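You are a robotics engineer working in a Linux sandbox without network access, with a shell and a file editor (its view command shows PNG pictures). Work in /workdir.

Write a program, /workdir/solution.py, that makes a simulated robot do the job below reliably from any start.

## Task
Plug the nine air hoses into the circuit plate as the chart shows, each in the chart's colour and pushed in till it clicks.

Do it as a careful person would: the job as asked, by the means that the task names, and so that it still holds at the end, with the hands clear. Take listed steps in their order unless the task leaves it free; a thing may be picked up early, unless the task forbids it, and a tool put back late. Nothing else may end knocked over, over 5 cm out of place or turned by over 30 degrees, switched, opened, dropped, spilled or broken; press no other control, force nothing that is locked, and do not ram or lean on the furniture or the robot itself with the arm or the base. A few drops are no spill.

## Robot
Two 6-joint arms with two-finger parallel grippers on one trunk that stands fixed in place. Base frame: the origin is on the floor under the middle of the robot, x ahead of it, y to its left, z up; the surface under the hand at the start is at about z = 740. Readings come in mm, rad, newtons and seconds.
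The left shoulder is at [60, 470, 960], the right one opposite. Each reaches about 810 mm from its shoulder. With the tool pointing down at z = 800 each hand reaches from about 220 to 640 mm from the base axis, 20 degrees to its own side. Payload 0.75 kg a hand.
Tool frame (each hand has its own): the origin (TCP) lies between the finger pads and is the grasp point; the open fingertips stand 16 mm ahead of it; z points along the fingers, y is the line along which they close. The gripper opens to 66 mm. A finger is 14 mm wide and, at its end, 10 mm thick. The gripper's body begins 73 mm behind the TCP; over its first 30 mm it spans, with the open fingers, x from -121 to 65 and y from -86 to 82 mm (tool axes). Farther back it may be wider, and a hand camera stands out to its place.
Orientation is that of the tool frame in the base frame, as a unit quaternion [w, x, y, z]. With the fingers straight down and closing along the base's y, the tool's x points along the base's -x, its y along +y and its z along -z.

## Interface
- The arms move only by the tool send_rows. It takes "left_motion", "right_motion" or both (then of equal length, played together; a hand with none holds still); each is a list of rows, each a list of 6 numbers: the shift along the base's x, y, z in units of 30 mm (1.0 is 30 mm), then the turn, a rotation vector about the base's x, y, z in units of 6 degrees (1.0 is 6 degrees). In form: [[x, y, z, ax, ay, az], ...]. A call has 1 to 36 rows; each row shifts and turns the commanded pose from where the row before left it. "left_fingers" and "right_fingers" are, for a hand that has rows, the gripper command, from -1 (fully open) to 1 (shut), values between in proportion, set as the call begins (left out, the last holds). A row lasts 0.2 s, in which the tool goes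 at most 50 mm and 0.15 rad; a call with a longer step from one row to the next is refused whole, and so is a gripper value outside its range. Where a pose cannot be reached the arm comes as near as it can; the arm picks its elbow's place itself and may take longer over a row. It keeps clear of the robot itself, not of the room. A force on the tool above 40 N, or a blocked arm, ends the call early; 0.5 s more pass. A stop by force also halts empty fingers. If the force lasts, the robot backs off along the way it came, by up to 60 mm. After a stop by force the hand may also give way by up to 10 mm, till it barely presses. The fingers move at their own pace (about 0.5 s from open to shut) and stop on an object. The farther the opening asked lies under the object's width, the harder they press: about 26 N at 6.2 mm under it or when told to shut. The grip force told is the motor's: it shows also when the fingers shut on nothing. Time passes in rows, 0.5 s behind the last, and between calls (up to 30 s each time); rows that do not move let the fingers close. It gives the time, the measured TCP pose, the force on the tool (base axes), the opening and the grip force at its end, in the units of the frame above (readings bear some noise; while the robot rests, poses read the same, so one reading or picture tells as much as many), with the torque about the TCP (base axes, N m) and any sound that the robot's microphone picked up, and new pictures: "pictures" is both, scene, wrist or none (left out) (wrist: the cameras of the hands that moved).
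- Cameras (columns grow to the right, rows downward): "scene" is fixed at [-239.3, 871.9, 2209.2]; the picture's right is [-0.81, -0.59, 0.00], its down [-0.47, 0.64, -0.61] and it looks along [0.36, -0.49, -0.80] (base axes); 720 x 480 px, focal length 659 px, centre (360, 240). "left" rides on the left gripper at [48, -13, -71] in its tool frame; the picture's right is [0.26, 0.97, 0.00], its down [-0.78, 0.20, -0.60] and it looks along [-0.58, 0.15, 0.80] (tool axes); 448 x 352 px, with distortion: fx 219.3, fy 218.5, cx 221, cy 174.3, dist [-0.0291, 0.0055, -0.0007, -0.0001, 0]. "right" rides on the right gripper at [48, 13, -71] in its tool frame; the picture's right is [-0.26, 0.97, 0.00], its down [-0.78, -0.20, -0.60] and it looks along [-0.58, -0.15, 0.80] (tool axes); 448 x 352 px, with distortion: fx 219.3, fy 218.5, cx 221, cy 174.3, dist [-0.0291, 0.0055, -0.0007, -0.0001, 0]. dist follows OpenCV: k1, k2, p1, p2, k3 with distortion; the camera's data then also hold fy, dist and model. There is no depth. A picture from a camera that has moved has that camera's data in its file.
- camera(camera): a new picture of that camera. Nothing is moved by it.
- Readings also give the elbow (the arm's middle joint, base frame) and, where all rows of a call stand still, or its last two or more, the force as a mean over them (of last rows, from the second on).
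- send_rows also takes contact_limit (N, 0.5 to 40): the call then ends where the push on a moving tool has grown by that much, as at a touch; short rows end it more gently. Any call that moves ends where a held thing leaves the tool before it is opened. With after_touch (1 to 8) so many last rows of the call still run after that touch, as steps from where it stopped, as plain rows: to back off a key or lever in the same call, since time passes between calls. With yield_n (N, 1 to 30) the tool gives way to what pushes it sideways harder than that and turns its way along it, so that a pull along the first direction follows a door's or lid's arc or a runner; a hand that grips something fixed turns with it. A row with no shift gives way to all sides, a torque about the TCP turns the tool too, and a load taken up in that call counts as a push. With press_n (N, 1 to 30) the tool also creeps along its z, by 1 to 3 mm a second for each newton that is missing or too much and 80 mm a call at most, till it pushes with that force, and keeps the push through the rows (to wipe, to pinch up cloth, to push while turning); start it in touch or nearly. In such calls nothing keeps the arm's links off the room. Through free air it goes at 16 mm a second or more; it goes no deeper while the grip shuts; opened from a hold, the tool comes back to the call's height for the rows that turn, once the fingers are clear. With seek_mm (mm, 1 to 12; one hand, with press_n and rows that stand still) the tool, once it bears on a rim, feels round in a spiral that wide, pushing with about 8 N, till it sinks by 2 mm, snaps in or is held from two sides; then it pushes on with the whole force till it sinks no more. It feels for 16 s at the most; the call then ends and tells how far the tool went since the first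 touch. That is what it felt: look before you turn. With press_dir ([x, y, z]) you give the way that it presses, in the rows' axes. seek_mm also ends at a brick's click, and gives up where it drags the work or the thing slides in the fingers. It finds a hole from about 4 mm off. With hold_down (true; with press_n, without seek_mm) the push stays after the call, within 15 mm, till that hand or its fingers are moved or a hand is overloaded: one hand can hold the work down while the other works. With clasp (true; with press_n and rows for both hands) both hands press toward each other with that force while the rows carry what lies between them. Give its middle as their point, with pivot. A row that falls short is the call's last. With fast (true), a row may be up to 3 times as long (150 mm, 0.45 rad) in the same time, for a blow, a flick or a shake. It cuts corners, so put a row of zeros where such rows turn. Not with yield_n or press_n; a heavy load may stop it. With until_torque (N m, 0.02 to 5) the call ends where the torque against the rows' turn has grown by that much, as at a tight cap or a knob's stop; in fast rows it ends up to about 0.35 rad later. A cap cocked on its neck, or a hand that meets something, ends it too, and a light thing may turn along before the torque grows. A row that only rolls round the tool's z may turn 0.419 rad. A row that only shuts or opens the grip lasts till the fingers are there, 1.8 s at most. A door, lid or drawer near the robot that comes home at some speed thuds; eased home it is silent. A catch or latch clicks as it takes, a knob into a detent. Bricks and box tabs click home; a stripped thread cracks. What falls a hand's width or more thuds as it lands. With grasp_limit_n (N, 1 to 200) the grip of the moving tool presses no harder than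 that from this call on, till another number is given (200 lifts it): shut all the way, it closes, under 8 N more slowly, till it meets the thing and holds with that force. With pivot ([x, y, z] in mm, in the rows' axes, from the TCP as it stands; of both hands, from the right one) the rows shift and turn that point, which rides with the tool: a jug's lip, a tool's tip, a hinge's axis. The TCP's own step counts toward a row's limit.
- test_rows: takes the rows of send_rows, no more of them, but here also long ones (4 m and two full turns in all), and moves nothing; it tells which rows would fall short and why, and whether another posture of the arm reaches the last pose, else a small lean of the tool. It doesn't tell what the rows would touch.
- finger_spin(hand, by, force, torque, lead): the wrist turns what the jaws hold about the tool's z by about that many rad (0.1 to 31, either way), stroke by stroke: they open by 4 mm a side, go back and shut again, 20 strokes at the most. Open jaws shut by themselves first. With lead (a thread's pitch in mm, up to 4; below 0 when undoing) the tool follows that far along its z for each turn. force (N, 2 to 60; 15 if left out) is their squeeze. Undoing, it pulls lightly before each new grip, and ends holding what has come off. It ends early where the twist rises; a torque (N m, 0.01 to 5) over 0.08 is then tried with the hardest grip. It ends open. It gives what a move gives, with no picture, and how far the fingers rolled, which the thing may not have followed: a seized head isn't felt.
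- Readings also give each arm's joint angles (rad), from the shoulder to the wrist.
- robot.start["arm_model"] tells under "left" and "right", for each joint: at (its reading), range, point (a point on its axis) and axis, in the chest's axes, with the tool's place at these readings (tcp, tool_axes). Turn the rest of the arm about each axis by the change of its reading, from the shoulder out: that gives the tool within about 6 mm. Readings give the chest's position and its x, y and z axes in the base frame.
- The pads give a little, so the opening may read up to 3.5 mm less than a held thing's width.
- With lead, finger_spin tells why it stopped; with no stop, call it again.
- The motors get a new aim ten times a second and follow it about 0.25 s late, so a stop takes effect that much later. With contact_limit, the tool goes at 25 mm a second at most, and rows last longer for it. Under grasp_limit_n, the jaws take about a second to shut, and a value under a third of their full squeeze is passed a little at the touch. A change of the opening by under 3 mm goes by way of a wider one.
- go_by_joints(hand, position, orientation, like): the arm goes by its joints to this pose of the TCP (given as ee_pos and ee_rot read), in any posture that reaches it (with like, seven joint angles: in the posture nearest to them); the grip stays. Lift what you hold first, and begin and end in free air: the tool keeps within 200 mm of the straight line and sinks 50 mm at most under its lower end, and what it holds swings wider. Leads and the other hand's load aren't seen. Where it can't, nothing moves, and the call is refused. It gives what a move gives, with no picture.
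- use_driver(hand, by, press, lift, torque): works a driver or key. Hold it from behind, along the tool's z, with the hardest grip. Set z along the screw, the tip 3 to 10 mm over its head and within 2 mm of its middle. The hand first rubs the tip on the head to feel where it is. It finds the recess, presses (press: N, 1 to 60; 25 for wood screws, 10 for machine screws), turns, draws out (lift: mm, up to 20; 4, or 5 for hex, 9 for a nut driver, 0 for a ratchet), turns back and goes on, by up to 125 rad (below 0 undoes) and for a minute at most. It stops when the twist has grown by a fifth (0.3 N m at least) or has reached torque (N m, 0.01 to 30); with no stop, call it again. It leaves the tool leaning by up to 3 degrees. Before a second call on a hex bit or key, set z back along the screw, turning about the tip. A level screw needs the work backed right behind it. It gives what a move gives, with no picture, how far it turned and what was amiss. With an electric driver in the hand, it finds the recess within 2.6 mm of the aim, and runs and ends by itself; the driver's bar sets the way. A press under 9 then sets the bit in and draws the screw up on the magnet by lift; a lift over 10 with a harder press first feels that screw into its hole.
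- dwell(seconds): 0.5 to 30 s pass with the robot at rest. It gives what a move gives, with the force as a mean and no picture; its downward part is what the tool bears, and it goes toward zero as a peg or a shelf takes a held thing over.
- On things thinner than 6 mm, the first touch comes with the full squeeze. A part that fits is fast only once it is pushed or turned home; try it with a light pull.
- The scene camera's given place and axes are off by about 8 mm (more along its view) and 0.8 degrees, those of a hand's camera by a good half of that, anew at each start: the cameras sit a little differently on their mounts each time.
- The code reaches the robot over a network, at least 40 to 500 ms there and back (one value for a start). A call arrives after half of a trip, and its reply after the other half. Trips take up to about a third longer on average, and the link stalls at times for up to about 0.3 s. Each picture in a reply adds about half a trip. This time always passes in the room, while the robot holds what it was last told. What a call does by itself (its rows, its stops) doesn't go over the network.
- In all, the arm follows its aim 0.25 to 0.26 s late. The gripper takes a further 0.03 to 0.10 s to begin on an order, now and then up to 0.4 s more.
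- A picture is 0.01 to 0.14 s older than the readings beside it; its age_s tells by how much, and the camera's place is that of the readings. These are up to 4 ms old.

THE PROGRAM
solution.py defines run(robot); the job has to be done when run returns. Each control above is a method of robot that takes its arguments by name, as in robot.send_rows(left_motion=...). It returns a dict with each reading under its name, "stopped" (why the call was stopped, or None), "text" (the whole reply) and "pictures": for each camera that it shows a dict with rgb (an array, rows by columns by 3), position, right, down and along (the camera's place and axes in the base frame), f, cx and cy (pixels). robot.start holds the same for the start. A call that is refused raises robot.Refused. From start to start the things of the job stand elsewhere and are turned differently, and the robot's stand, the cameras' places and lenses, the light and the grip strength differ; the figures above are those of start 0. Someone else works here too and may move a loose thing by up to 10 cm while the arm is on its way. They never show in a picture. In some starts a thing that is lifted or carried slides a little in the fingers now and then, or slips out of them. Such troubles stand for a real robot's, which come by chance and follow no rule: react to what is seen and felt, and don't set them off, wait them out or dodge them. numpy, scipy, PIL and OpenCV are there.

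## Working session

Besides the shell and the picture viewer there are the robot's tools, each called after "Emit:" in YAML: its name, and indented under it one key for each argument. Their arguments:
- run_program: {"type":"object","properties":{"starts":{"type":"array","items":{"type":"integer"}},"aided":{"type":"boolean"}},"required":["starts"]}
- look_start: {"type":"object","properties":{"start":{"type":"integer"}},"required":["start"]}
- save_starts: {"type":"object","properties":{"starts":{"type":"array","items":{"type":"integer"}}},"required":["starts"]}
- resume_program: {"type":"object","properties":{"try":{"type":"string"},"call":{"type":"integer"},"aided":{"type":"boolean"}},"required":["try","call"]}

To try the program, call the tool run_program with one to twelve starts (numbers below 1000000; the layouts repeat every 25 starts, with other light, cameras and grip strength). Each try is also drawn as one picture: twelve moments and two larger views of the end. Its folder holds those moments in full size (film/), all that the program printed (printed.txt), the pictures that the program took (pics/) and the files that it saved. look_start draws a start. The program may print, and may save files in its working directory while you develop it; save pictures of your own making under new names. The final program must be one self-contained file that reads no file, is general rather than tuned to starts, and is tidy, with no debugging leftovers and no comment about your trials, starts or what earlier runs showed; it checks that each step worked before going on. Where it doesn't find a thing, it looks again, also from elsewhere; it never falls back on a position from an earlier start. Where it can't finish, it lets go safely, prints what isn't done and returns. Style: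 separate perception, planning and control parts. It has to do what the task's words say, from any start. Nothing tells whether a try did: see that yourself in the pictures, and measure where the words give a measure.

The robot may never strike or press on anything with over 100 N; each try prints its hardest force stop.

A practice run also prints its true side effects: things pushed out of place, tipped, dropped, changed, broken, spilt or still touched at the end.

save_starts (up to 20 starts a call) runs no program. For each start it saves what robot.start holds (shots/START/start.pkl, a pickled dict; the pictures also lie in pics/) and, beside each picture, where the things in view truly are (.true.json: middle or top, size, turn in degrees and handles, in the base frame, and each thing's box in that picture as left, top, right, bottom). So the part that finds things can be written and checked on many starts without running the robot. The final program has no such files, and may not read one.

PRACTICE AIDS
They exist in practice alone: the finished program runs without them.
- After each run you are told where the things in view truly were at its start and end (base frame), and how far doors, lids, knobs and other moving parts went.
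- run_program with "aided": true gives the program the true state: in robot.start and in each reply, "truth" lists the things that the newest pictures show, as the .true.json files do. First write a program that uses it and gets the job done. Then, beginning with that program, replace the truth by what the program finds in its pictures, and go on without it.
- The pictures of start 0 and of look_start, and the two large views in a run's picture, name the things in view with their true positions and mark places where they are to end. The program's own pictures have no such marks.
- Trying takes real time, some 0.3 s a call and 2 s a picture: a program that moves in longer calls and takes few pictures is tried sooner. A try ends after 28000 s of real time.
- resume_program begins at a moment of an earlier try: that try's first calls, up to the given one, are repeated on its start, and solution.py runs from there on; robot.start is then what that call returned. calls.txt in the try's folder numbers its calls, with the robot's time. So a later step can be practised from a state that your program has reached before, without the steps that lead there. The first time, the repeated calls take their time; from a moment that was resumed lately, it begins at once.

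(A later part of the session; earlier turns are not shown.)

```bash
cd /workdir; sed -n 360,700p src/d_plan.py
```

```text
    """Whether a plug can lie at a place; the chart and the next bench have things of the same colours."""
    x, y, _ = scene.plate.to_local(place)
    return -180 < x < 420 and abs(y) < 620 and (place[2] < TABLE_Z + 15 or scene.clearances(place[None])[2] > 25)


def over_plate(scene, place, margin=0.0):
    x, y, _ = scene.plate.to_local(place)
    return bool(np.all(np.array([-x, x, -y, y]) < PLATE_PARTS[0, :4] * [-1, 1, -1, 1] + margin))


def on_table(scene, picture, plug):
    """Whether a plug that seems to lie at the table's level is on the table and not on the plate."""
    return (on_bench(scene, plug.centre) and not over_plate(scene, plug.centre)
            and not any(looks_like(picture, plug, other) for other in scene.seated_plugs()))


def viewing_pose(place, R, distance):
    """The tool's pose that has a place in the camera's view between the open fingers."""
    return Pose(place - R @ (CAMERA_SEAT + distance * np.array([-0.34, 0, 0.94])), R)


def viewing_postures(hand, place, distance):
    """Postures in which the camera has a free view of a place, as much from above as the arm allows."""
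    for tilt in np.radians([-20, 0, 15, 30, 45]):
        pose = viewing_pose(place, leaning(heading(place - SHOULDER[hand]) * max(tilt, 0) / 0.8, tilt), distance)
        if any(q[2] > 0.6 for q in postures(hand, pose)):
            break
    return postures_near(hand, pose)


def plan_view(scene, place, hands, poses):
    """The easiest view of a place on the plate for one of `hands`, past the other hand: cost and (hand, posture)."""
    options = []
    for hand, tilt, distance in itertools.product(hands, (0, 0.25, 0.5, 0.75), (270, 310)):
        for azimuth in azimuths(hand, -30, 120, 30):
            pose, other = viewing_pose(place, leaning(azimuth, tilt), distance), OTHER[hand]
            cost = 0.05 * distance + 4 * abs(tilt - 0.25) + scene.crowding(hand, pose, FULL_OPENING)
            if other not in hands:
                cost += (clash({hand: pose, other: poses[other]}, {hand: FULL_OPENING, other: HOLDING})
                         + 5 * entanglement(other, poses[other], HOLDING, np.linspace(pose.to_world(CAMERA_SEAT), place, 20)))
            options += [(cost + strain(q), (hand, q)) for q in postures(hand, pose)]
    return cheapest(options)


def plan_pick(scene, plugs, neighbours):
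    """The easiest of some lying plugs to pick: cost and (plug, hand, grip, posture)."""
    options = []
    for plug, hand, angle in itertools.product(plugs, HANDS, (GRIP_ANGLE, GRIP_ANGLE + 0.09, np.pi / 2)):
        grip = table_grip(angle)
        pose = pose_around(Plug(plug.centre, plug.axis * [1, 1, 0]), grip, heading(-plug.axis))
        points = np.array([other.point(s) for other in neighbours if other is not plug for s in (-15, 0, 15)])
        hemmed = shortfall(gaps_to_hand(hand, pose, PICK_OPENING, points), 11).sum() if len(points) else 0
        cost = (scene.crowding(hand, pose, PICK_OPENING) + hemmed + 80 * (angle - GRIP_ANGLE)
                + 30 * (1 - plug.quality) + 150 * plug.doubtful + 2 * abs(heading(-plug.axis)))
        options += [(cost + strain(q, True) + 300 * shortfall(q[2], 0.9), (plug, hand, grip, q)) for q in postures(hand, pose)]
    return cheapest(options)


def plan_pinch(scene, stretches):
    """The easiest way to pinch a lying hose at one of its stretches: cost and (hand, posture)."""
    options = []
    for stretch, hand, tilt in itertools.product(stretches, HANDS, (-0.6, -0.3, 0, 0.3, 0.6)):
        for either in (stretch, stretch.reversed()):
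            pose = pose_around(either, table_grip(np.pi / 2 + tilt), heading(-either.axis))
            options += [(strain(q, True) + 5 * abs(tilt) + scene.crowding(hand, pose, PINCH_OPENING), (hand, q))
                        for q in postures(hand, pose)]
    return cheapest(options)


def plan_retrieval(scene, plug, hose, reaching):
    """The easiest way to take a plug, however it lies, by its barrel or its neck: cost and (target, hand, grip, posture).

    `hose` has points 2 mm apart from the plug's tail on. `reaching` is each hand's cost of getting the plug to its
    port; a hand that takes the neck leaves that to the other.
    """
    def further(option):
        _, hand, _, q = option
        poses = [stand_off(forward(hand, q), (back, 0)) for back in (0, 25, 55)]
        return 3 * entanglement(hand, poses[0], 0, hose[40::5]) + sum(
            scene.crowding(hand, pose, PICK_OPENING) + 3 * entanglement(hand, pose, PICK_OPENING, hose[::5]) for pose in poses)

    necks = [Plug(hose[index] + NECK * unit(hose[index - 3] - hose[index + 3]), hose[index - 3] - hose[index + 3])
             for index in (11, 16)]
    options = []
    for hand, angle, azimuth in itertools.product(HANDS, GRIP_ANGLE + np.arange(4) * 0.3, np.radians(range(0, 360, 15))):
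        for target, grip, cost in [(plug, table_grip(angle), reaching[hand])] + [
                (neck, neck_grip(angle, 4.0), reaching[OTHER[hand]] + 10) for neck in necks]:
            pose = pose_around(target, grip, azimuth)
            if pose.R[2, 2] < -0.4:
                options += [(cost + 25 * (angle - GRIP_ANGLE) + 30 * (1 - plug.quality) + 60 * plug.doubtful
                             + strain(q, True), (target, hand, grip, q)) for q in postures(hand, pose)]
    return cheapest(options, further)


def hanging_pose(length, grip, place, azimuth):
    """The pose of a hand that holds one end of a hose so that the other end's plug hangs near `place`."""
    R = leaning(azimuth, grip_angle(grip) - np.radians(38))
    return Pose(place - HANG_AHEAD * about_z(azimuth)[:, 0] + (length - 28) * UP, R)


def lifted_posture(hand, q, length):
    """The posture, turned from q as little as will do, in which a hand has lifted a picked hose clear of everything."""
    pose, options = forward(hand, q), []
    place = np.r_[pose.p[:2], HANDOVER_Z + length - 28]
    for tilt, inward, roll in itertools.product((0.3, 0.6, 0.9), range(0, 200, 20), (-0.5, 0, 0.5)):
        fingers = leaning(heading(place - SHOULDER[hand]), tilt)[:, 2]
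        turn = rotation(unit(np.cross(pose.R[:, 2], fingers)) * angle_between(pose.R[:, 2], fingers))
        lifted = Pose(place - inward * unit(fingers * [1, 1, 0]), turn @ pose.R @ about_z(roll))
        options += [(norm(other - q) + 0.01 * inward + 3 * tilt + 100 * shortfall(other[2], 0.85), other)
                    for other in postures(hand, lifted, 0.1)]
    return chosen(cheapest(options), 'lift the hose')


def hose_load(scene, colour, grips, anchors):
    """The cost of the hose in hand as a function of the hands' poses and openings."""
    def load(poses, openings):
        ends = [seated_plug(scene.port(name)) for name in anchors] + [AIR_GRIP.carried(poses[hand]) for hand in grips]
        cost = sum(scene.obstruction(grip.carried(poses[hand])) for hand, grip in grips.items())
        if len(ends) == 1:
            hanging = Plug(np.r_[ends[0].point(-HANG_AHEAD)[:2], ends[0].centre[2] - length + 28], -UP)
            cost += scene.obstruction(hanging)
            hose = np.linspace(ends[0].point(-HANG_AHEAD), hanging.centre, 12)
        else:
            cost += tautness(length, ends)
            hose = hose_room(ends, length)
        return cost + sum(3 * entanglement(hand, poses[hand], openings[hand] if hand in grips else FULL_OPENING, hose)
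                          for hand in HANDS if len(ends) == 2 or hand not in grips)

    length = free_length(colour, *grips.values()) if grips else 0
    return load if grips else lambda poses, openings: 0.0


def way_back(scene, hand, pose, opening):
    """The poses by which an empty hand draws back along its fingers; it rises first if there is no room behind it."""
    def at(back, rise):
        return pose.shifted(rise * UP - back * pose.R[:, 2])

    def cost(stages):
        marks = np.vstack([np.linspace(a, b, 2 + 2 // len(stages))[1:] for a, b in zip([(0, 0)] + stages, stages)])
        return 0.2 * stages[-1][1] + 2 * np.mean([scene.crowding(hand, at(*mark), opening) for mark in marks])

    options = [(60, 0)], [(25, 20), (60, 20)], [(15, 40), (60, 40)], [(0, 50), (60, 60)]
    return [at(*stage) for stage in min(options, key=cost)]


def neck_target(plug, neck):
    """The plug to aim a grip by the neck at: one that would hang nearly straight from the neck's place."""
    axis = unit(plug.axis - UP)
    return Plug(neck + NECK * axis, axis)


def stand_off(pose, stage):
    fingers = pose.R[:, 2]
    return pose.shifted(-stage[0] * fingers - stage[1] * unit(fingers * [1, 1, 0]))


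class Handover:
    """The holder's posture that lets a plug hang at `place`, and the way the other hand comes for it."""

    def __init__(self, holder, holding, place, grip, azimuth, taking):
        self.holder, self.taker = holder, OTHER[holder]
        self.holding, self.place, self.grip, self.azimuth, self.taking = holding, place, grip, azimuth, taking

    def suits(self, pose):
        """Whether the taker reaches a pose about as easily as the planned one."""
        q = nearest_posture(self.taker, pose, self.taking)
        return q is not None and strain(q, True) < strain(self.taking, True) + 4

    def clash(self):
        held, taking = forward(self.holder, self.holding), forward(self.taker, self.taking)
        return sum(0.5 * clash({self.holder: held, self.taker: stand_off(taking, stage)},
                               {self.holder: HOLDING, self.taker: FULL_OPENING}) for stage in STAND_OFFS)


def handovers(scene, holder, hold, place, grip, hose=()):
    """The handovers at one place with their costs; hold(place, azimuth) is the holder's pose, `hose` the hose's room."""
    taker, holds, takes = OTHER[holder], [], []
    for azimuth in azimuths(holder, 25, 100, 15):
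        pose = hold(place, azimuth)
        holds += [(strain(q) + 2 * scene.crowding(holder, pose, HOLDING) + 3 * entanglement(holder, pose, HOLDING, hose),
                   azimuth, q) for q in postures(holder, pose)]
    for azimuth in azimuths(taker, 25, 115, 15) if holds else []:
        poses = [stand_off(pose_around(Plug(place, -UP), grip, azimuth), stage) for stage in STAND_OFFS]
        for q in postures(taker, poses[-1]):
            waiting = nearest_posture(taker, poses[0], q)
            if waiting is not None:
                cost = sum(scene.crowding(taker, pose, FULL_OPENING) + entanglement(taker, pose, FULL_OPENING, hose)
                           for pose in poses) / 2 + 3 * entanglement(taker, poses[-1], PINCH_OPENING, hose)
                takes.append((cost + strain(waiting) + 2 * strain(q, True) + 40 * shortfall(abs(q[4]), 0.5)
                              + 20 * shortfall(q[2], 1.0), azimuth, q))
    cost = scene.obstruction(Plug(place, -UP))
    return [(cost + a + b + 10 * shortfall(abs(azimuth - holding_azimuth), 2.4),
             Handover(holder, holding, place, grip, azimuth, taking))
            for a, holding_azimuth, holding in holds for b, azimuth, taking in takes]


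def plan_handover(scene, colour, holder, held, grip, site):
    """Where, near `site`, to let a hose hang so that the other hand can take its free end with `grip`."""
    def hold(place, azimuth):
        return hanging_pose(free_length(colour, held), held, place, azimuth)

    places = [np.array([scene.plate.p[0] + x, y, HANDOVER_Z]) for x in (-20, 20, 60) for y in range(-200, 201, 40)]
    return cheapest([(cost + 0.02 * norm((place - site)[:2]), option) for place in places
                     for cost, option in handovers(scene, holder, hold, place, grip)], Handover.clash)


def plan_anchored_handover(scene, colour, holder, held, name):
    """Where to hold a hose whose other end is in the port `name`, to pass from its neck to its plug or back."""
    def hold(place, azimuth):
        return pose_around(Plug(place, -UP), held, azimuth)

    def ends(place):
        return [seated, Plug(place + (NECK - 6) * UP, -UP)]

    seated, length = seated_plug(scene.port(name)), free_length(colour, NECK_GRIP)
    grip = AIR_GRIP if by_the_neck(held) else NECK_GRIP
    places = [(tautness(length, ends(place)) + 0.002 * shortfall(place[2] - seated.centre[2], 110), place)
              for place in places_round(seated.centre, (50, 75, 100), range(35, 140, 20))]
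    return cheapest([(base + cost, option) for base, place in places if base + scene.obstruction(Plug(place, -UP)) < 30
                     for cost, option in handovers(scene, holder, hold, place, grip, hose_room(ends(place), length))],
                    Handover.clash)


class Way:
    """One hand's way down to a port with its plug, and back without it."""

    def __init__(self, scene, hand, name, grip, azimuth, seated):
        self.hand, self.name, self.grip, self.azimuth, self.seated = hand, name, grip, azimuth, seated
        self.port = scene.port(name)
        pose = forward(hand, seated)
        self.inward = [pose.shifted(rise * UP) for rise in (0, 45, 90)]
        self.outward = [pose.shifted(-back * pose.R[:, 2] + rise * UP)
                        for back, rise in ((0, 0), (30, 0), (60, 0), (60, 45), (60, 90))]

    def over(self, height):
        """The posture that has the hand a height over where the plug is seated."""
        return shifted_posture(self.hand, self.seated, height * UP)

    def crowding(self, scene, after):
        """The cost of this way; `after` is the scene once the plug is in."""
        pushing = forward(self.hand, self.seated + deflection(self.hand, self.seated, -15 * UP))
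        return (np.dot([scene.crowding(self.hand, pose, HOLDING) for pose in self.inward], [1, 0.5, 0.3])
                + 0.5 * shortfall(platform_gap(self.hand, pushing, HOLDING), 10)
                + 2 * entanglement(self.hand, self.inward[0], HOLDING, after.hose(self.name))
                + 0.6 * sum((scene if index < 2 else after).crowding(self.hand, pose, RELEASE_OPENING)
                            for index, pose in enumerate(self.outward)))

    def clash(self, other):
        """The cost of the other hand being at a pose meanwhile."""
        openings = {self.hand: RELEASE_OPENING, OTHER[self.hand]: HOLDING}
        return sum(clash({self.hand: pose, OTHER[self.hand]: other}, openings)
                   for pose in (self.inward[1], self.outward[0], self.outward[3]))


def ways_to(scene, hand, name, grip):
    """A hand's ways to a port as (cost, way), the cheapest first."""
    ways, after = [], scene.with_ports(name)
    for azimuth in azimuths(hand, -20, 130, 7.5):
        pose = pose_around(seated_plug(scene.port(name)), steered(grip), azimuth)
        q = min(postures(hand, pose), key=strain, default=None)
        if q is not None:
            way = Way(scene, hand, name, grip, azimuth, q)
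            ways.append((strain(q, True) + strain(way.over(25), True) + way.crowding(scene, after), way))
    return sorted(ways, key=lambda pair: pair[0])


def reaching_costs(scene, name):
    """For each hand, how much harder it is for it to reach a port than for the better one."""
    costs = {hand: min(cheapest(ways_to(scene, hand, name, AIR_GRIP))[0], 1e4) for hand in HANDS}
    return {hand: cost - min(costs.values()) for hand, cost in costs.items()}


def plan_first_plug(scene, colour, hand, ports, grips):
    """A hand's way to the first of two ports: cost and (way, the posture in which the other hand holds the hose)."""
    other, seated = OTHER[hand], seated_plug(scene.port(ports[0]))
    length, ways = free_length(colour, grips[other]), ways_to(scene, hand, ports[0], grips[hand])[:6]
    stand_in = AIR_GRIP if by_the_neck(grips[other]) else grips[other]

    def crowding(pose, hose):
        return 3 * entanglement(other, pose, HOLDING, hose) + sum(
            weight * scene.crowding(other, pose.shifted(rise * UP), HOLDING)
            + scene.obstruction(grips[other].carried(pose.shifted(rise * UP))) for weight, rise in ((2, 0), (1, 50)))

    options = []
    for place in places_round(seated.centre, (60, 90, 120), range(55, 180, 25)) if ways else []:
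        ends = [seated, Plug(place, -UP)]
        cost = (tautness(length, ends) + 0.002 * shortfall(100, slack(length, ends))
                + 0.02 * norm((place - scene.port(ports[1]))[:2]))
        if cost < 30:
            hose = hose_room(ends, length)
            poses = [pose_around(ends[1], stand_in, azimuth) for azimuth in azimuths(other, 10, 110, 20)]
            waits = [(cost + strain(q) + crowding(pose, hose), q) for pose in poses for q in postures(other, pose)]
            for way_cost, way in ways if waits else []:
                way_cost += 2 * entanglement(hand, way.inward[0], HOLDING, hose)
                options += [(way_cost + wait_cost, (way, q)) for wait_cost, q in waits]
    return cheapest(options, lambda option: option[0].clash(forward(other, option[1])))


def plan_roles(scene, colour, ports):
    """Which hand plugs in where: cost and the two (hand, port) in order. One hand may have to do both."""
    options = []
    for names, hands in itertools.product(itertools.permutations(ports), itertools.product(HANDS, repeat=2)):
        costs = [cheapest(ways_to(before, hand, name, AIR_GRIP))[0]
                 for before, hand, name in zip((scene, scene.with_ports(names[0])), hands, names)]
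        options.append((sum(costs) + 8 * (hands[0] == hands[1]), (names, hands, costs[0])))

    def further(option):
        names, (hand, last), counted = option
        grips = {hand: AIR_GRIP, OTHER[hand]: NECK_GRIP if hand == last else AIR_GRIP}
        cost = plan_first_plug(scene, colour, hand, names, grips)[0] - counted
        if hand == last:
            cost += plan_anchored_handover(scene.with_ports(names[0]), colour, OTHER[hand], NECK_GRIP, names[0])[0]
        return cost

    cost, best = cheapest(options, further)
    return cost, best and list(zip(best[1], best[0]))


class HoleSearch:
    """Where a port's hole probably is, from where the camera puts it, given where the pin has met the rim."""

    STEP = 0.5

    def __init__(self, azimuth):
        marks = np.arange(-6, 6.1, self.STEP)
        ahead, aside = np.meshgrid(marks, marks)
        self.offsets = np.stack([ahead, aside, 0 * ahead], -1) @ about_z(azimuth).T
        spread = ((ahead + 0.7) / 1.3) ** 2 + (aside / 0.8) ** 2
        self.belief = np.exp(-spread / 2) + 0.03 * np.exp(-spread / 12)

    def best(self):
        chance = ndimage.gaussian_filter(self.belief, 1.0 / self.STEP)
        return self.offsets[np.unravel_index(chance.argmax(), chance.shape)]

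    def missed(self, landing):
        distance = np.linalg.norm((self.offsets - landing)[..., :2], axis=-1)
        self.belief *= 1 - 0.95 / (1 + np.exp((distance - 1.8) / 0.3))
```

```bash
cd /workdir; cat src/c_plugs.py
```

```text
# =============================================================================
# Perception: plugs and hoses
# =============================================================================

# The barrel's outline as (place along the axis, radius); the pin is at the positive end.
BARREL_PROFILE = [(-BARREL_HALF, BARREL_RADIUS - 2.1), (2.2 - BARREL_HALF, BARREL_RADIUS),
                  (BARREL_HALF - 1.3, BARREL_RADIUS), (BARREL_HALF, BARREL_RADIUS - 1.3)]


class Plug:
    """The middle of a plug's barrel and the direction in which its pin points."""

    def __init__(self, centre, axis, quality=0.0, doubtful=False):
        self.centre = np.array(centre, float)
        self.axis = unit(axis)
        self.quality = quality      # the share of its outline that the pictures bear out
        self.doubtful = doubtful    # no hose is clearly seen to leave just one of its ends

    def point(self, along):
        return self.centre + np.multiply.outer(along, self.axis)

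    @property
    def tip(self):
        return self.point(BARREL_HALF + PIN_LENGTH)

    @property
    def tail(self):
        return self.point(-BARREL_HALF - FERRULE_LENGTH)

    def carried(self, pose):
        """The same plug, given in the frame `pose`, in that frame's parent."""
        return Plug(pose.to_world(self.centre), pose.R @ self.axis, self.quality)

    def reversed(self):
        return Plug(self.centre, -self.axis, self.quality)

    def surface(self):
        across = CIRCLE[:, :2] @ np.array(perpendiculars(self.axis))
        return np.vstack([self.point(along) + radius * across for along, radius in BARREL_PROFILE])


def outline(picture, plug, count=48):
    """Evenly spread points of the barrel's silhouette and their outward normals in the picture."""
    points = plug.surface()
    hull = cv2.convexHull(picture.project(points).astype(np.float32), returnPoints=False)[:, 0]
    points = points[np.r_[hull, hull[0]]]
    pixels = picture.project(points)
    run = np.r_[0, np.cumsum(np.linalg.norm(np.diff(pixels, axis=0), axis=1))]
    marks = (np.arange(count) + 0.5) * run[-1] / count
    spread = np.stack([np.interp(marks, run, coordinate) for coordinate in points.T], 1)
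    tangents = np.diff(pixels, axis=0)[np.clip(np.searchsorted(run, marks) - 1, 0, len(hull) - 1)]
    normals = tangents[:, ::-1] * [1, -1] / (np.linalg.norm(tangents, axis=1, keepdims=True) + 1e-9)
    outward = np.sign(np.sum(normals * (picture.project(spread) - pixels.mean(0)), axis=1))
    return spread, normals * outward[:, None]


def find_edges(picture, colour, pixels, normals, reach):
    """How far along each normal the colour ends; NaN where it does not within `reach` pixels."""
    offsets = np.arange(-reach - 3, reach + 3.1, 0.5)
    lines = pixels[:, None] + offsets[None, :, None] * normals[:, None]
    purity, colours = sample(picture.purity(colour), lines), sample(picture.colours, lines)
    drop = (purity[:, :-12] + purity[:, 3:-9] - purity[:, 9:-3] - purity[:, 12:]) / 2
    best = np.argmax(drop - 0.25 * (offsets[6:-6] / reach) ** 2, axis=1)
    rows = np.arange(len(pixels))
    window = colours[rows[:, None], best[:, None] + np.arange(1, 12)]
    contrast = window[:, 0] - window[:, -1]
    strength = np.sum(contrast ** 2, axis=1)
    inside = np.einsum('nkc,nc->nk', window - window[:, -1:], contrast) / (strength[:, None] + 1e-6)
    edge = offsets[best + 1] + 0.5 * (np.clip(inside, 0, 1).sum(1) - 0.5)
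    seen = (drop[rows, best] > 0.3) & (strength > 12 ** 2) & np.all((pixels > 2) & (pixels < picture.size - 3), 1)
    return np.where(seen, edge, np.nan)


def fit_plug(pictures, colour, guess, prior, reach=6):
    """Fit the barrel's silhouette to the pictures. prior(plug) lists errors in standard deviations."""
    plug = guess
    for span in (reach, reach, 4, 3, 3):
        edges = []
        for picture in pictures:
            points, normals = outline(picture, plug)
            pixels = picture.project(points)
            offsets = find_edges(picture, colour, pixels, normals, span)
            seen = np.isfinite(offsets)
            edges.append((picture, points[seen] - plug.centre, normals[seen],
                          (pixels + offsets[:, None] * normals)[seen]))
        turns = np.array(perpendiculars(plug.axis))

        def moved(x):
            return Plug(plug.centre + x[:3], rotation(x[3:] @ turns) @ plug.axis)

        def misfit(x):
            turn = rotation(x[3:] @ turns)
            return np.concatenate([np.sum((picture.project(plug.centre + x[:3] + arms @ turn.T) - found) * normals, 1)
                                   for picture, arms, normals, found in edges])

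        step = robust_fit(lambda x: misfit(x) / (span / 6), [8, 8, 8, 0.3, 0.3], 3, lambda x: prior(moved(x)))
        agreeing = np.sum(np.abs(misfit(step)) < 1.0)
        plug = moved(step)
    plug.quality = agreeing / (48 * len(pictures))
    return plug


def barrel_blobs(picture, colour):
    """Thick patches of a hose's colour: centre pixel, long direction, width and length in pixels."""
    mask = (cv2.GaussianBlur(picture.purity(colour), (0, 0), 0.7) > 0.55).astype(np.uint8)
    mask = ndimage.binary_fill_holes(mask, np.ones((3, 3))) & (
        cv2.morphologyEx(mask, cv2.MORPH_CLOSE, np.ones((5, 5), np.uint8)) > 0)
    thickness = cv2.distanceTransform(mask.astype(np.uint8), cv2.DIST_L2, cv2.DIST_MASK_PRECISE)
    unclaimed, blobs = thickness.copy(), []
    while unclaimed.max() > 2.2 and len(blobs) < 30:
        row, column = np.unravel_index(unclaimed.argmax(), unclaimed.shape)
        radius = float(unclaimed[row, column])
        labels, _ = ndimage.label(unclaimed > 0.62 * radius, np.ones((3, 3)))
        core = labels == labels[row, column]
        body = cv2.distanceTransform((~core).astype(np.uint8), cv2.DIST_L2, 5) < 0.62 * radius + 0.5
        unclaimed[cv2.dilate(body.astype(np.uint8), np.ones((3, 3), np.uint8)) > 0] = 0
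        pixels = np.argwhere(body & mask)[:, ::-1].astype(float)
        variances, directions = np.linalg.eigh(np.cov(pixels.T))
        blobs.append((pixels.mean(0), directions[:, 1], 2 * radius - 0.5, np.sqrt(12 * variances[1])))
    return blobs


def hose_evidence(picture, colour, plug):
    """How clearly a hose of the colour leaves the plug's tail, from 0 to 1."""
    across = unit(np.cross(plug.axis, plug.centre - picture.pose.p))
    fans = [plug.tail + np.outer(np.arange(3, 16, 2), unit(slant * across - plug.axis))
            for slant in np.linspace(-0.5, 0.5, 9)]
    return float(sample(picture.purity(colour), picture.project(np.array(fans))).mean(1).max())


def pin_forward(pictures, colour, plug):
    """The plug turned so that its hose leaves the tail, which is seldom the lower end."""
    margin = np.mean([hose_evidence(picture, colour, plug) - hose_evidence(picture, colour, plug.reversed())
                      for picture in pictures]) - 0.6 * plug.axis[2]
    return Plug(plug.centre, plug.axis if margin > 0 else -plug.axis, plug.quality, abs(margin) < 0.4)


def lying_prior(plug):
    return np.array([(plug.centre[2] - TABLE_Z - BARREL_RADIUS - 0.5) / 1.5, plug.axis[2] / 0.05])


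def lying_plugs(picture, colour):
    """The plugs of a colour that lie on the table."""
    plugs = []
    for pixel, direction, width, length in barrel_blobs(picture, colour):
        centre, ahead = picture.on_level([pixel, pixel + direction], TABLE_Z + BARREL_RADIUS)
        size = width * picture.depth(centre) / picture.focal[0] / (2 * BARREL_RADIUS)
        if 0.7 < size < 1.4 and length > 1.1 * width:
            plug = fit_plug([picture], colour, Plug(centre, ahead - centre), lying_prior, 4)
            plug = fit_plug([picture], colour, pin_forward([picture], colour, plug), lying_prior, 3)
            whole = picture.shows(plug.point(np.array([-BARREL_HALF, BARREL_HALF]))).all()
            if whole and plug.quality > 0.6 and abs(plug.axis[2]) < 0.35:
                plugs.append(pin_forward([picture], colour, plug))
    return plugs


def hose_stretches(picture, colour, plug):
    """The straight stretches of the hose that leaves a lying plug, each given as a plug lying in its place."""
    labels, _ = ndimage.label(picture.purity(colour) > 0.4, np.ones((3, 3)))
    pixels = np.argwhere(labels)
    if not len(pixels):
        return []
    points, labels = picture.on_level(pixels[:, ::-1], TABLE_Z + 3), labels[tuple(pixels.T)]
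    start = np.linalg.norm(points - plug.point(-BARREL_HALF - FERRULE_LENGTH - 12), axis=1) < 12
    points, found = points[np.isin(labels, labels[start])], []
    for point in points:
        if all(norm(point - other.centre) > 10 for other in found):
            near = points[np.linalg.norm(points - point, axis=1) < 15, :2]
            variances, directions = np.linalg.eigh(np.cov(near.T, bias=True))
            if variances[0] < 2.3 ** 2 and variances[1] > 7.5 ** 2:
                found.append(Plug(np.r_[near.mean(0), TABLE_Z + BARREL_RADIUS], np.r_[directions[:, 1], 0]))
    return found


def near_prior(expected, shift, turn):
    return lambda plug: np.r_[(plug.centre - expected.centre) / shift, (plug.axis - expected.axis) / turn]


def looks_like(picture, plug, other):
    """Whether two plugs are the same, given that a picture says little about distance."""
    sight, apart = other.centre - picture.pose.p, plug.centre - other.centre
    return norm(np.cross(unit(sight), apart)) < 10 and norm(apart) < 0.3 * norm(sight)


def loose_plugs(pictures, colour, seated):
    """The plugs of a colour, in any position, that two pictures from different places show besides the `seated` ones."""
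    plugs, origins = [], np.array([picture.pose.p for picture in pictures])
    for blobs in itertools.product(*(barrel_blobs(picture, colour) for picture in pictures)):
        rays = np.array([picture.rays([blob[0], blob[0] + blob[1]]) for picture, blob in zip(pictures, blobs)])
        depths = np.linalg.lstsq(rays[:, 0].T * [1, -1], origins[1] - origins[0], rcond=None)[0]
        points = origins + depths[:, None] * rays[:, 0]
        sizes = depths * [blob[2] for blob in blobs] / pictures[0].focal[0] / (2 * BARREL_RADIUS)
        if norm(points[0] - points[1]) < 8 and norm(points[0] - origins[0]) < 350 and np.all((sizes > 0.65) & (sizes < 1.5)):
            sight, across = unit(rays[0, 0]), unit(rays[0, 1] - rays[0, 0])
            guesses = [Plug(points.mean(0), np.cos(tilt) * across + np.sin(tilt) * sight) for tilt in (-1, -0.5, 0, 0.5, 1)]
            plug = max((fit_plug(pictures, colour, guess, near_prior(guess, 10, 1), 4) for guess in guesses),
                       key=lambda fit: fit.quality)
            plug = pin_forward(pictures, colour, plug)
            plugs.append(pin_forward(pictures, colour, fit_plug(pictures, colour, plug, near_prior(plug, 10, 1), 3)))
    return [plug for plug in plugs if plug.quality > 0.67
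            and not any(all(looks_like(picture, plug, other) for picture in pictures) for other in seated)]


def shows_barrel(picture, colour, plug):
    """Whether a picture has the colour all over the pin's half of a barrel, which hides the mouth of its port."""
    across = unit(np.cross(plug.axis, plug.centre - picture.pose.p))
    points = plug.point(np.linspace(0, BARREL_HALF, 6)) + np.multiply.outer([[-3.5], [0], [3.5]], across)
    coloured = sample(picture.purity(colour), picture.project(points)) > 0.35
    return picture.shows(points).all() and coloured.mean() > 0.85


def trace_neck(pictures, colour, plug):
    """The first stretch of a plug's hose, as points 2 mm apart from its tail on."""
    sides, marks = np.array(perpendiculars(plug.axis)), np.arange(-1.95, 2, 0.13) + 0.01
    bends = np.array([bend for bend in itertools.product(marks, marks) if norm(bend) < 2.2])
    runs = np.arange(2, 39, 2.0)
    spreads = np.array([np.clip((runs - first) / length, 0, 1) for first, length in ((0, 38), (8, 22), (8, 12), (16, 12))])
    angles = np.linalg.norm(bends, axis=1)[:, None, None]
    turns = angles * spreads
    steps = np.sin(turns)[..., None] * (bends @ sides / angles[:, 0])[:, None, None] - np.cos(turns)[..., None] * plug.axis
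    curves = plug.tail + 2.0 * np.cumsum(steps, axis=2)
    score = -0.1 * np.sum((bends - sides @ UP) ** 2, axis=1)[:, None] - [0, 0.01, 0.02, 0.02]
    for picture in pictures:
        tinted = cv2.GaussianBlur(picture.purity(colour), (0, 0), 2.5)
        score += np.stack([sample(tinted, picture.project(curves[:, index])).mean(1) for index in range(len(spreads))], 1)
    return np.vstack([plug.tail, curves[np.unravel_index(score.argmax(), score.shape)]])


def neck_place(pictures, colour, plug, distance):
    """Where to pinch a plug's hose: a distance behind the barrel's middle, or nearer if the hose bends away before."""
    neck = trace_neck(pictures, colour, plug)
    behind = 2.0 * np.arange(1, len(neck)) + BARREL_HALF + FERRULE_LENGTH
    straight = -np.diff(neck, axis=0) @ plug.axis / 2 > np.cos(0.8)
    return neck[1:][(behind <= distance - 6) | (behind <= distance) & straight][-1]


def trace_hose(pictures, colour, plug, anchor):
    """A hose's course from a loose plug to a seated one, as points 2 mm apart, and how well the pictures bear it out."""
    random, length = np.random.default_rng(0), HOSE_LENGTH[colour]
    t, k = np.linspace(0, 1, 33)[:, None], np.arange(6)
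    blend = np.array([1, 5, 10, 10, 5, 1]) * t ** k * (1 - t) ** (5 - k)
    distances = [ndimage.distance_transform_edt(picture.purity(colour) < 0.45).astype(np.float32) for picture in pictures]

    def curves(shapes):
        """Bezier curves; a shape has the lengths of the two handles and the shifts of the two inner points."""
        first, last = plug.tail - np.abs(shapes[:, :1]) * plug.axis, anchor.tail + np.abs(shapes[:, 1:2]) * UP
        inner = [0.7 * a + 0.3 * b + shift for a, b, shift in ((first, last, shapes[:, 2:5]), (last, first, shapes[:, 5:]))]
        return blend @ np.stack(np.broadcast_arrays(plug.tail, first, *inner, last, anchor.tail), 1)

    def scores(points, blur):
        steps = np.diff(points, axis=1)
        sizes = np.linalg.norm(steps, axis=2)
        bending = np.sum(np.sum(np.diff(steps / sizes[..., None], axis=1) ** 2, axis=2) / sizes[:, 1:], axis=1)
        support = np.mean([np.exp(-sample(distance, picture.project(points[:, 1:])) / blur)
                           for picture, distance in zip(pictures, distances)], axis=0)
        return np.sum(support * sizes, axis=1) / sizes.sum(1) - ((sizes.sum(1) - length) / 50) ** 2 - 0.5 * bending

    shapes = np.r_[45, 45, [0, 0, 25] * 2] + random.normal(size=(2700, 8)) * np.r_[15, 15, [45] * 6]
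    for blur in np.geomspace(8, 1.5, 10):
        merits = np.concatenate([scores(curves(part), blur) for part in np.split(shapes, len(shapes) // 900)])
        best = shapes[np.argsort(-merits)[:60]]
        shapes = np.vstack([best, np.repeat(best, 14, axis=0) + random.normal(size=(840, 8)) * 2 * blur])
    points = curves(best[:1])[0]
    run = np.r_[0, np.cumsum(np.linalg.norm(np.diff(points, axis=0), axis=1))]
    return np.stack([np.interp(np.arange(0, run[-1], 2), run, values) for values in points.T], 1), float(merits.max())


def with_hose(pictures, colour, plug, anchor):
    """A loose plug, turned so that a hose leads from its tail to the anchor; that hose, and how well it is borne out."""
    options = [(either, *trace_hose(pictures, colour, either, anchor)) for either in (plug, plug.reversed())]
    margin = options[0][2] - options[1][2] + 0.1 * (not plug.doubtful)
    plug, hose, merit = options[int(margin < 0)]
    return Plug(plug.centre, plug.axis, plug.quality, abs(margin) < 0.05), hose, merit


def believed(tilt):
    """A picture says little about a tilt towards the camera, so only a large one is believed."""
    return tilt ** 3 / (tilt ** 2 + 0.1 ** 2)


def guess_plugs(picture, colour):
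    """Plugs that would explain the thick patches of a colour, placed by their apparent size, pin down."""
    guesses = []
    for pixel, direction, width, length in barrel_blobs(picture, colour):
        if width > 7 and length < 3.5 * width:
            ray, ahead = picture.rays([pixel, pixel + direction])
            centre = picture.pose.p + ray * 2 * BARREL_RADIUS * picture.focal[0] / width * np.sqrt(norm(ray))
            edge_on = unit(np.cross(ray, ahead))
            guesses.append(Plug(centre, edge_on[2] * edge_on - UP if length > 1.3 * width else -UP))
    return guesses


def hanging_plug(picture, colour, expected, tolerance, seated=()):
    """The plug, none of the `seated` ones, that hangs within `tolerance` mm of where it is expected, or None."""
    ahead, plugs = unit((expected.centre - picture.pose.p) * [1, 1, 0]), []
    for guess in [expected] + guess_plugs(picture, colour):
        if norm(guess.centre - expected.centre) < tolerance + 30:
            free = fit_plug([picture], colour, guess, lambda plug: plug.axis[:2] / 0.15)
            tilt = believed(free.axis @ ahead)
            start = Plug(free.centre, free.axis + (tilt - free.axis @ ahead) * ahead)
            plugs.append(fit_plug([picture], colour, start, lambda plug: (plug.axis[None] @ ahead - tilt) / 0.01, 3))
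    return max((plug for plug in plugs if plug.quality > 0.5 and norm(plug.centre - expected.centre) < tolerance
                and not any(looks_like(picture, plug, other) for other in seated)),
               key=lambda plug: plug.quality - norm(plug.centre - expected.centre) / 100, default=None)


def held_plug(picture, colour, tool, expected):
    """The plug between the fingers, in the tool's frame, fitted from where it is expected there."""
    def fit(start, axis, spread):
        def prior(plug):
            local = plug.carried(tool.inverse())
            slip = local.centre - expected.centre
            return np.r_[local.centre[1] / 0.7, local.axis[1] / 0.02, slip @ expected.axis / 6,
                         np.cross(slip, expected.axis)[1] / 1.5, np.cross(local.axis, axis)[1] / spread]

        return fit_plug([picture], colour, start.carried(tool), prior).carried(tool.inverse())

    kept = fit(expected, expected.axis, 0.008)
    if kept.quality < 0.6:
        kept = max([kept] + [fit(Plug(expected.point(slip), expected.axis), expected.axis, 0.008) for slip in (-5, 5)],
                   key=lambda plug: plug.quality - 0.015 * norm(plug.centre - expected.centre))
    free = fit(kept, expected.axis, 0.1)
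    turned = fit(free, about_y(believed(np.cross(expected.axis, free.axis)[1])) @ expected.axis, 0.008)
    return turned if turned.quality > 0.55 else kept
```

```bash
cd /workdir; cat dev/lib.py; cat dev/rec.py; cat dev/x7.py; cat dev/drop.py; cat dev/t95.py
```

```text
import glob,pickle,sys,time,os
for _f in sorted(glob.glob('/workdir/src/[a-z]_*.py')): exec(compile(open(_f).read(),_f,'exec'))
np.set_printoptions(precision=2, suppress=True, linewidth=200)
def pics_of(path):
    L=pickle.load(open(path,'rb')); V=[]
    for i,o in enumerate(L):
        for h in HANDS:
            if h in o.get('pictures',{}) and h+'_ee_pos' in o:
                p=Picture(h,o['pictures'][h],joint_angles(o,h)); p.i=i; p.o=o; V.append(p)
    return V
sys.path.insert(0,"/workdir/dev"); from mont import mont
def drawplug(im,p,plug,col=(0,255,0),S=1):
    pts,_=outline(p,plug); f=lambda P: np.round(((np.clip(p.project(P),-2000,2000)+.5)*S-.5)*8).astype(np.int32)
    cv2.polylines(im,[f(pts)],True,col,1,cv2.LINE_AA,3); cv2.polylines(im,[f(plug.point(np.array([BARREL_HALF,BARREL_HALF+PIN_LENGTH])))],False,col,1,cv2.LINE_AA,3)
def big(p,S=1): return cv2.resize(p.rgb[...,::-1].copy(),None,fx=S,fy=S,interpolation=cv2.INTER_CUBIC)
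def crop(p,plugs,P=None,half=50,S=4):
    im=big(p,S)
    for pl,c in zip(plugs,[(0,255,0),(255,0,255),(255,255,0),(255,255,255)]*9): drawplug(im,p,pl,c,S)
    uv=(p.project(plugs[0].centre if P is None else P)+.5)*S
    return cv2.getRectSubPix(im,(2*half*S,)*2,(float(round(uv[0]))+.5,float(round(uv[1]))+.5))
exec(open('/workdir/dev/rec.py').read().replace('Rig.look=_look2','').replace('Rig.send=_send2',''))
def load(run):
    if os.path.exists(f'/workdir/runs/{run}/pics.pkl'): return {n:(p,T) for n,p,T in unplain(pickle.load(open(f'/workdir/runs/{run}/pics.pkl','rb')))}
    f=open(f'/workdir/runs/{run}/pics.seq','rb'); out={}
    try:
        while True:
            n,p,T=unplain(pickle.load(f)); out[n]=(p,T)
    except EOFError: return out
def moves(run): return unplain(pickle.load(open(f'/workdir/runs/{run}/moves.pkl','rb')))
def P(pl): return f'{pl.centre.round(1)} ax{pl.axis.round(2)*1} q{pl.quality:.2f} ang {np.degrees(np.arctan2(pl.axis[0],pl.axis[2])):.1f}'

# ---------------- development only ----------------
import pickle, traceback, time, copy
np.set_printoptions(precision=2, suppress=True, linewidth=200)
D=np.radians
class Rec:
    def __init__(s,robot): s.r=robot; s.start=robot.start; s.Refused=robot.Refused; s.n=0; s.f=open('log.txt','w'); s.pics=open('pics.seq','wb'); s.moves=[]; s.t0=time.time(); s.last=dict(robot.start)
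    def __getattr__(s,name):
        def call(**k):
            o=getattr(s.r,name)(**k); s.n+=1; s.last.update(o)
            ex={a:b for a,b in o.items() if a not in('stopped','text','t','pictures','truth','chest position','chest axes','stops so far') and not a.startswith(('left_','right_')) and 'joints allow' not in a}
            if name=='camera': s.f.write(f'{s.n} camera {k}\n')
            else:
                hs=[h for h in HANDS if h+'_motion' in k or k.get('hand')==h]
                s.f.write(f"{s.n} {name} t={o.get('t')} "+' '.join(f"{h} n={len(k.get(h+'_motion',[]))} p={o[h+'_ee_pos']} F={o[h+'_ft_force']} w={o[h+'_width']}" for h in hs)+f" {({a:b for a,b in k.items() if not a.endswith('motion') and a!='pictures'}) or ''} {(o.get('stopped') or '')[:110]} {({a:b for a,b in ex.items() if not a.startswith('stopped')}) or ''}\n")
            s.f.flush(); return o
        return call
def note(*a):
    REC.f.write('   # '+' '.join(str(x.round(2) if isinstance(x,np.ndarray) else round(x,2) if isinstance(x,float) else x) for x in a)+'\n'); REC.f.flush()
_look=Rig.look
def _look2(self,hand):
    p=_look(self,hand); pickle.dump(plain((REC.n,p,{h:self.pose(h) for h in HANDS})),REC.pics); REC.pics.flush(); return p
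Rig.look=_look2
_send=Rig.send
def _send2(self,commands,*a,**k):
    o=_send(self,commands,*a,**k)
    for h in commands: REC.moves.append((REC.n,h,commands[h][-1],{x:y for x,y in o.items() if x.startswith(h) or x=='stopped'},k))
    return o
Rig.send=_send2
def plain(o):
    if isinstance(o,Picture): return {'__cls':'Picture',**{k:plain(v) for k,v in o.__dict__.items() if k not in('colours','brightness','brass','_purity')},'_purity':{}}
    if type(o).__name__ in globals() and hasattr(o,'__dict__') and not isinstance(o,(Rec,np.ndarray)): return {'__cls':type(o).__name__,**{k:plain(v) for k,v in o.__dict__.items() if k not in('robot','rig')}}
    if isinstance(o,dict): return {k:plain(v) for k,v in o.items()}
    if isinstance(o,(list,tuple)): return type(o)(plain(v) for v in o)
    return o
def unplain(o):
    if isinstance(o,dict):
        d={k:unplain(v) for k,v in o.items() if k!='__cls'}
        if '__cls' not in o: return d
        x=object.__new__(globals()[o['__cls']]); x.__dict__.update(d); return x
    if isinstance(o,(list,tuple)): return type(o)(unplain(v) for v in o)
    return o
def checkpoint(rig,name,**extra):
    note('CHECKPOINT',name,REC.n); pickle.dump(plain(dict(rig=rig,**extra)),open(f'cp_{name}.pkl','wb'))
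def restore(path):
    d=unplain(pickle.load(open('/workdir/runs/'+path,'rb'))); d['rig'].robot=REC; return d
def harness(fn,robot):
    global REC
    REC=Rec(robot)
    try: fn(REC)
    except Exception: note(traceback.format_exc()); __import__("builtins").print(traceback.format_exc()[-600:])
    finally:
        pickle.dump(plain(REC.moves),open('moves.pkl','wb')); note('real',time.time()-REC.t0)
E6=np.array([1,1,1,57,57,57])
def P(pl): return f'{pl.centre.round(1)} ax{pl.axis.round(2)*1} q{pl.quality:.2f} ang {np.degrees(np.arctan2(pl.axis[0],pl.axis[2])):.1f}'
def _wrap(cls,name,after=None):
    f=getattr(cls,name)
    def g(self,*a,**k):
        note('>>',name,*[x for x in a if isinstance(x,(str,tuple))]); r=f(self,*a,**k)
        if after: after(self,a,r)
        return r
    setattr(cls,name,g)
for _n in ('survey','pick','hand_over','let_go','pass_on','bring_first','bring_second','plug_in','regroup','retrieve','review','begin','check_ports','lift'): _wrap(Skills,_n)
_wrap(Skills,'close',lambda s,a,r: note('expected',P(a[1].carried(s.rig.pose(a[0]).inverse())),'got',P(s.grips[a[0]])))
_wrap(Skills,'find_hose',lambda s,a,r: r[1][1] and note('PICK',r[1][0],P(r[1][1][0]),r[1][1][1],np.degrees(grip_angle(r[1][1][2])),r[1][1][0].doubtful))
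_wrap(Skills,'find_pinch',lambda s,a,r: note('PINCH',r))
_wrap(Skills,'pull_clear')
_wrap(Rig,'settle',lambda s,a,r: note('left',s.pose(a[0]).step_to(a[1])*E6))
def save(job,name):
    sk=job.skills; checkpoint(sk.rig,name,state={k:v for k,v in sk.__dict__.items() if k not in('rig','random')},roles=job.roles)
def reload(robot,path):
    d=restore(path); job=Job(robot); job.skills.rig=d['rig']; job.skills.__dict__.update(d['state']); job.roles=d['roles'];  return job
class Enough(Exception): pass
_step=Job.step
def _step2(self):
    save(self,str(REC.n)); _step(self)
Job.step=_step2
_print=print; _count=[0]
def print(*a):
    note('TROUBLE' if 'Setback' in a[0] else 'PRINT',*a); _print(REC.n,a[0][:80]); _count[0]+='Setback' in a[0]
    if _count[0]>MAXT: raise Enough()
def go(robot):
    try:
        if RESUME:
            job=reload(robot,RESUME); job.prepare=lambda: None
            if ONE: job.connect(job.skills.colour,job.skills.ports); save(job,str(REC.n)); return
        else: job=Job(robot)
        job.run(); save(job,str(REC.n))
    except Enough: pass
def run(robot): harness(go,robot)

_second=Job.step_to_second_port; _dropped=set()
def _second2(self):
    sk=self.skills; hs=sk.holders()
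    if len(hs)==1 and sk.ports not in _dropped and DROP(CHART.index((sk.colour,*sk.ports))):
        _dropped.add(sk.ports); h=hs[0]; name,=set(sk.ports)-set(sk.anchors())
        if not by_the_neck(sk.grips[h]) and np.random.default_rng(REC.n).random()<0.5: sk.bring_second(h,name)
        note('FORCED DROP',h,sk.ports); _print(REC.n,'drop',sk.ports)
        sk.rig.fingers(h,30); sk.grips[h]=None; sk.withdraw(h); return
    _second(self)
Job.step_to_second_port=_second2
import re,glob,sys
for f in sorted(glob.glob(f'runs/{sys.argv[1]}_*/log.txt')):
    L=open(f).read().split('\n'); n=0; line=''; last=None; cnt=0
    def add(s):
        global line,last,cnt
        if s==last and s.startswith('NOWAY'): cnt+=1; return
        if cnt: line+=f'x{cnt+1}'
        cnt=0; last=s; line+=' '+s
    print(f[5:17])
    for l in L:
        m=re.match(r'(\d+) ',l)
        if m: n=int(m[1])
        if '>> begin' in l:
            if line: print('  ',line)
            line=f'@{n} '+re.sub(r"[(',)]",'',l.split('begin ')[1]); cnt=0
        if 'FORCED' in l: add('DROP')
        if '# retrieve' in l: add(f"[{n}:{'L' if ' left ' in l else 'R'}{'neck' if 'q0.00 ang' in l.split('] q')[1][:9] or l.count('q0.00')==2 else 'barrel'}]")
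        if 'TROUBLE' in l:
            t=l.split('Setback: ')[1]
            add('NOWAY' if 'no way found to take' in t else f'{n}:'+('miss' if 'missed' in t else 'FORCE' if 'force' in t else 'reach' if 'reach' in t else 'unseen' if 'not in view' in t else 'lost' if 'left the' in t else t[:22].replace(' ','_')))
        if "'pop'" in l: add(f'{n}:POP')
        if '>> hand_over' in l and 'DROP' in line: add('ho')
        if 'SEATED' in l: add('ok'+l.split()[2])
    print('  ',line)
```

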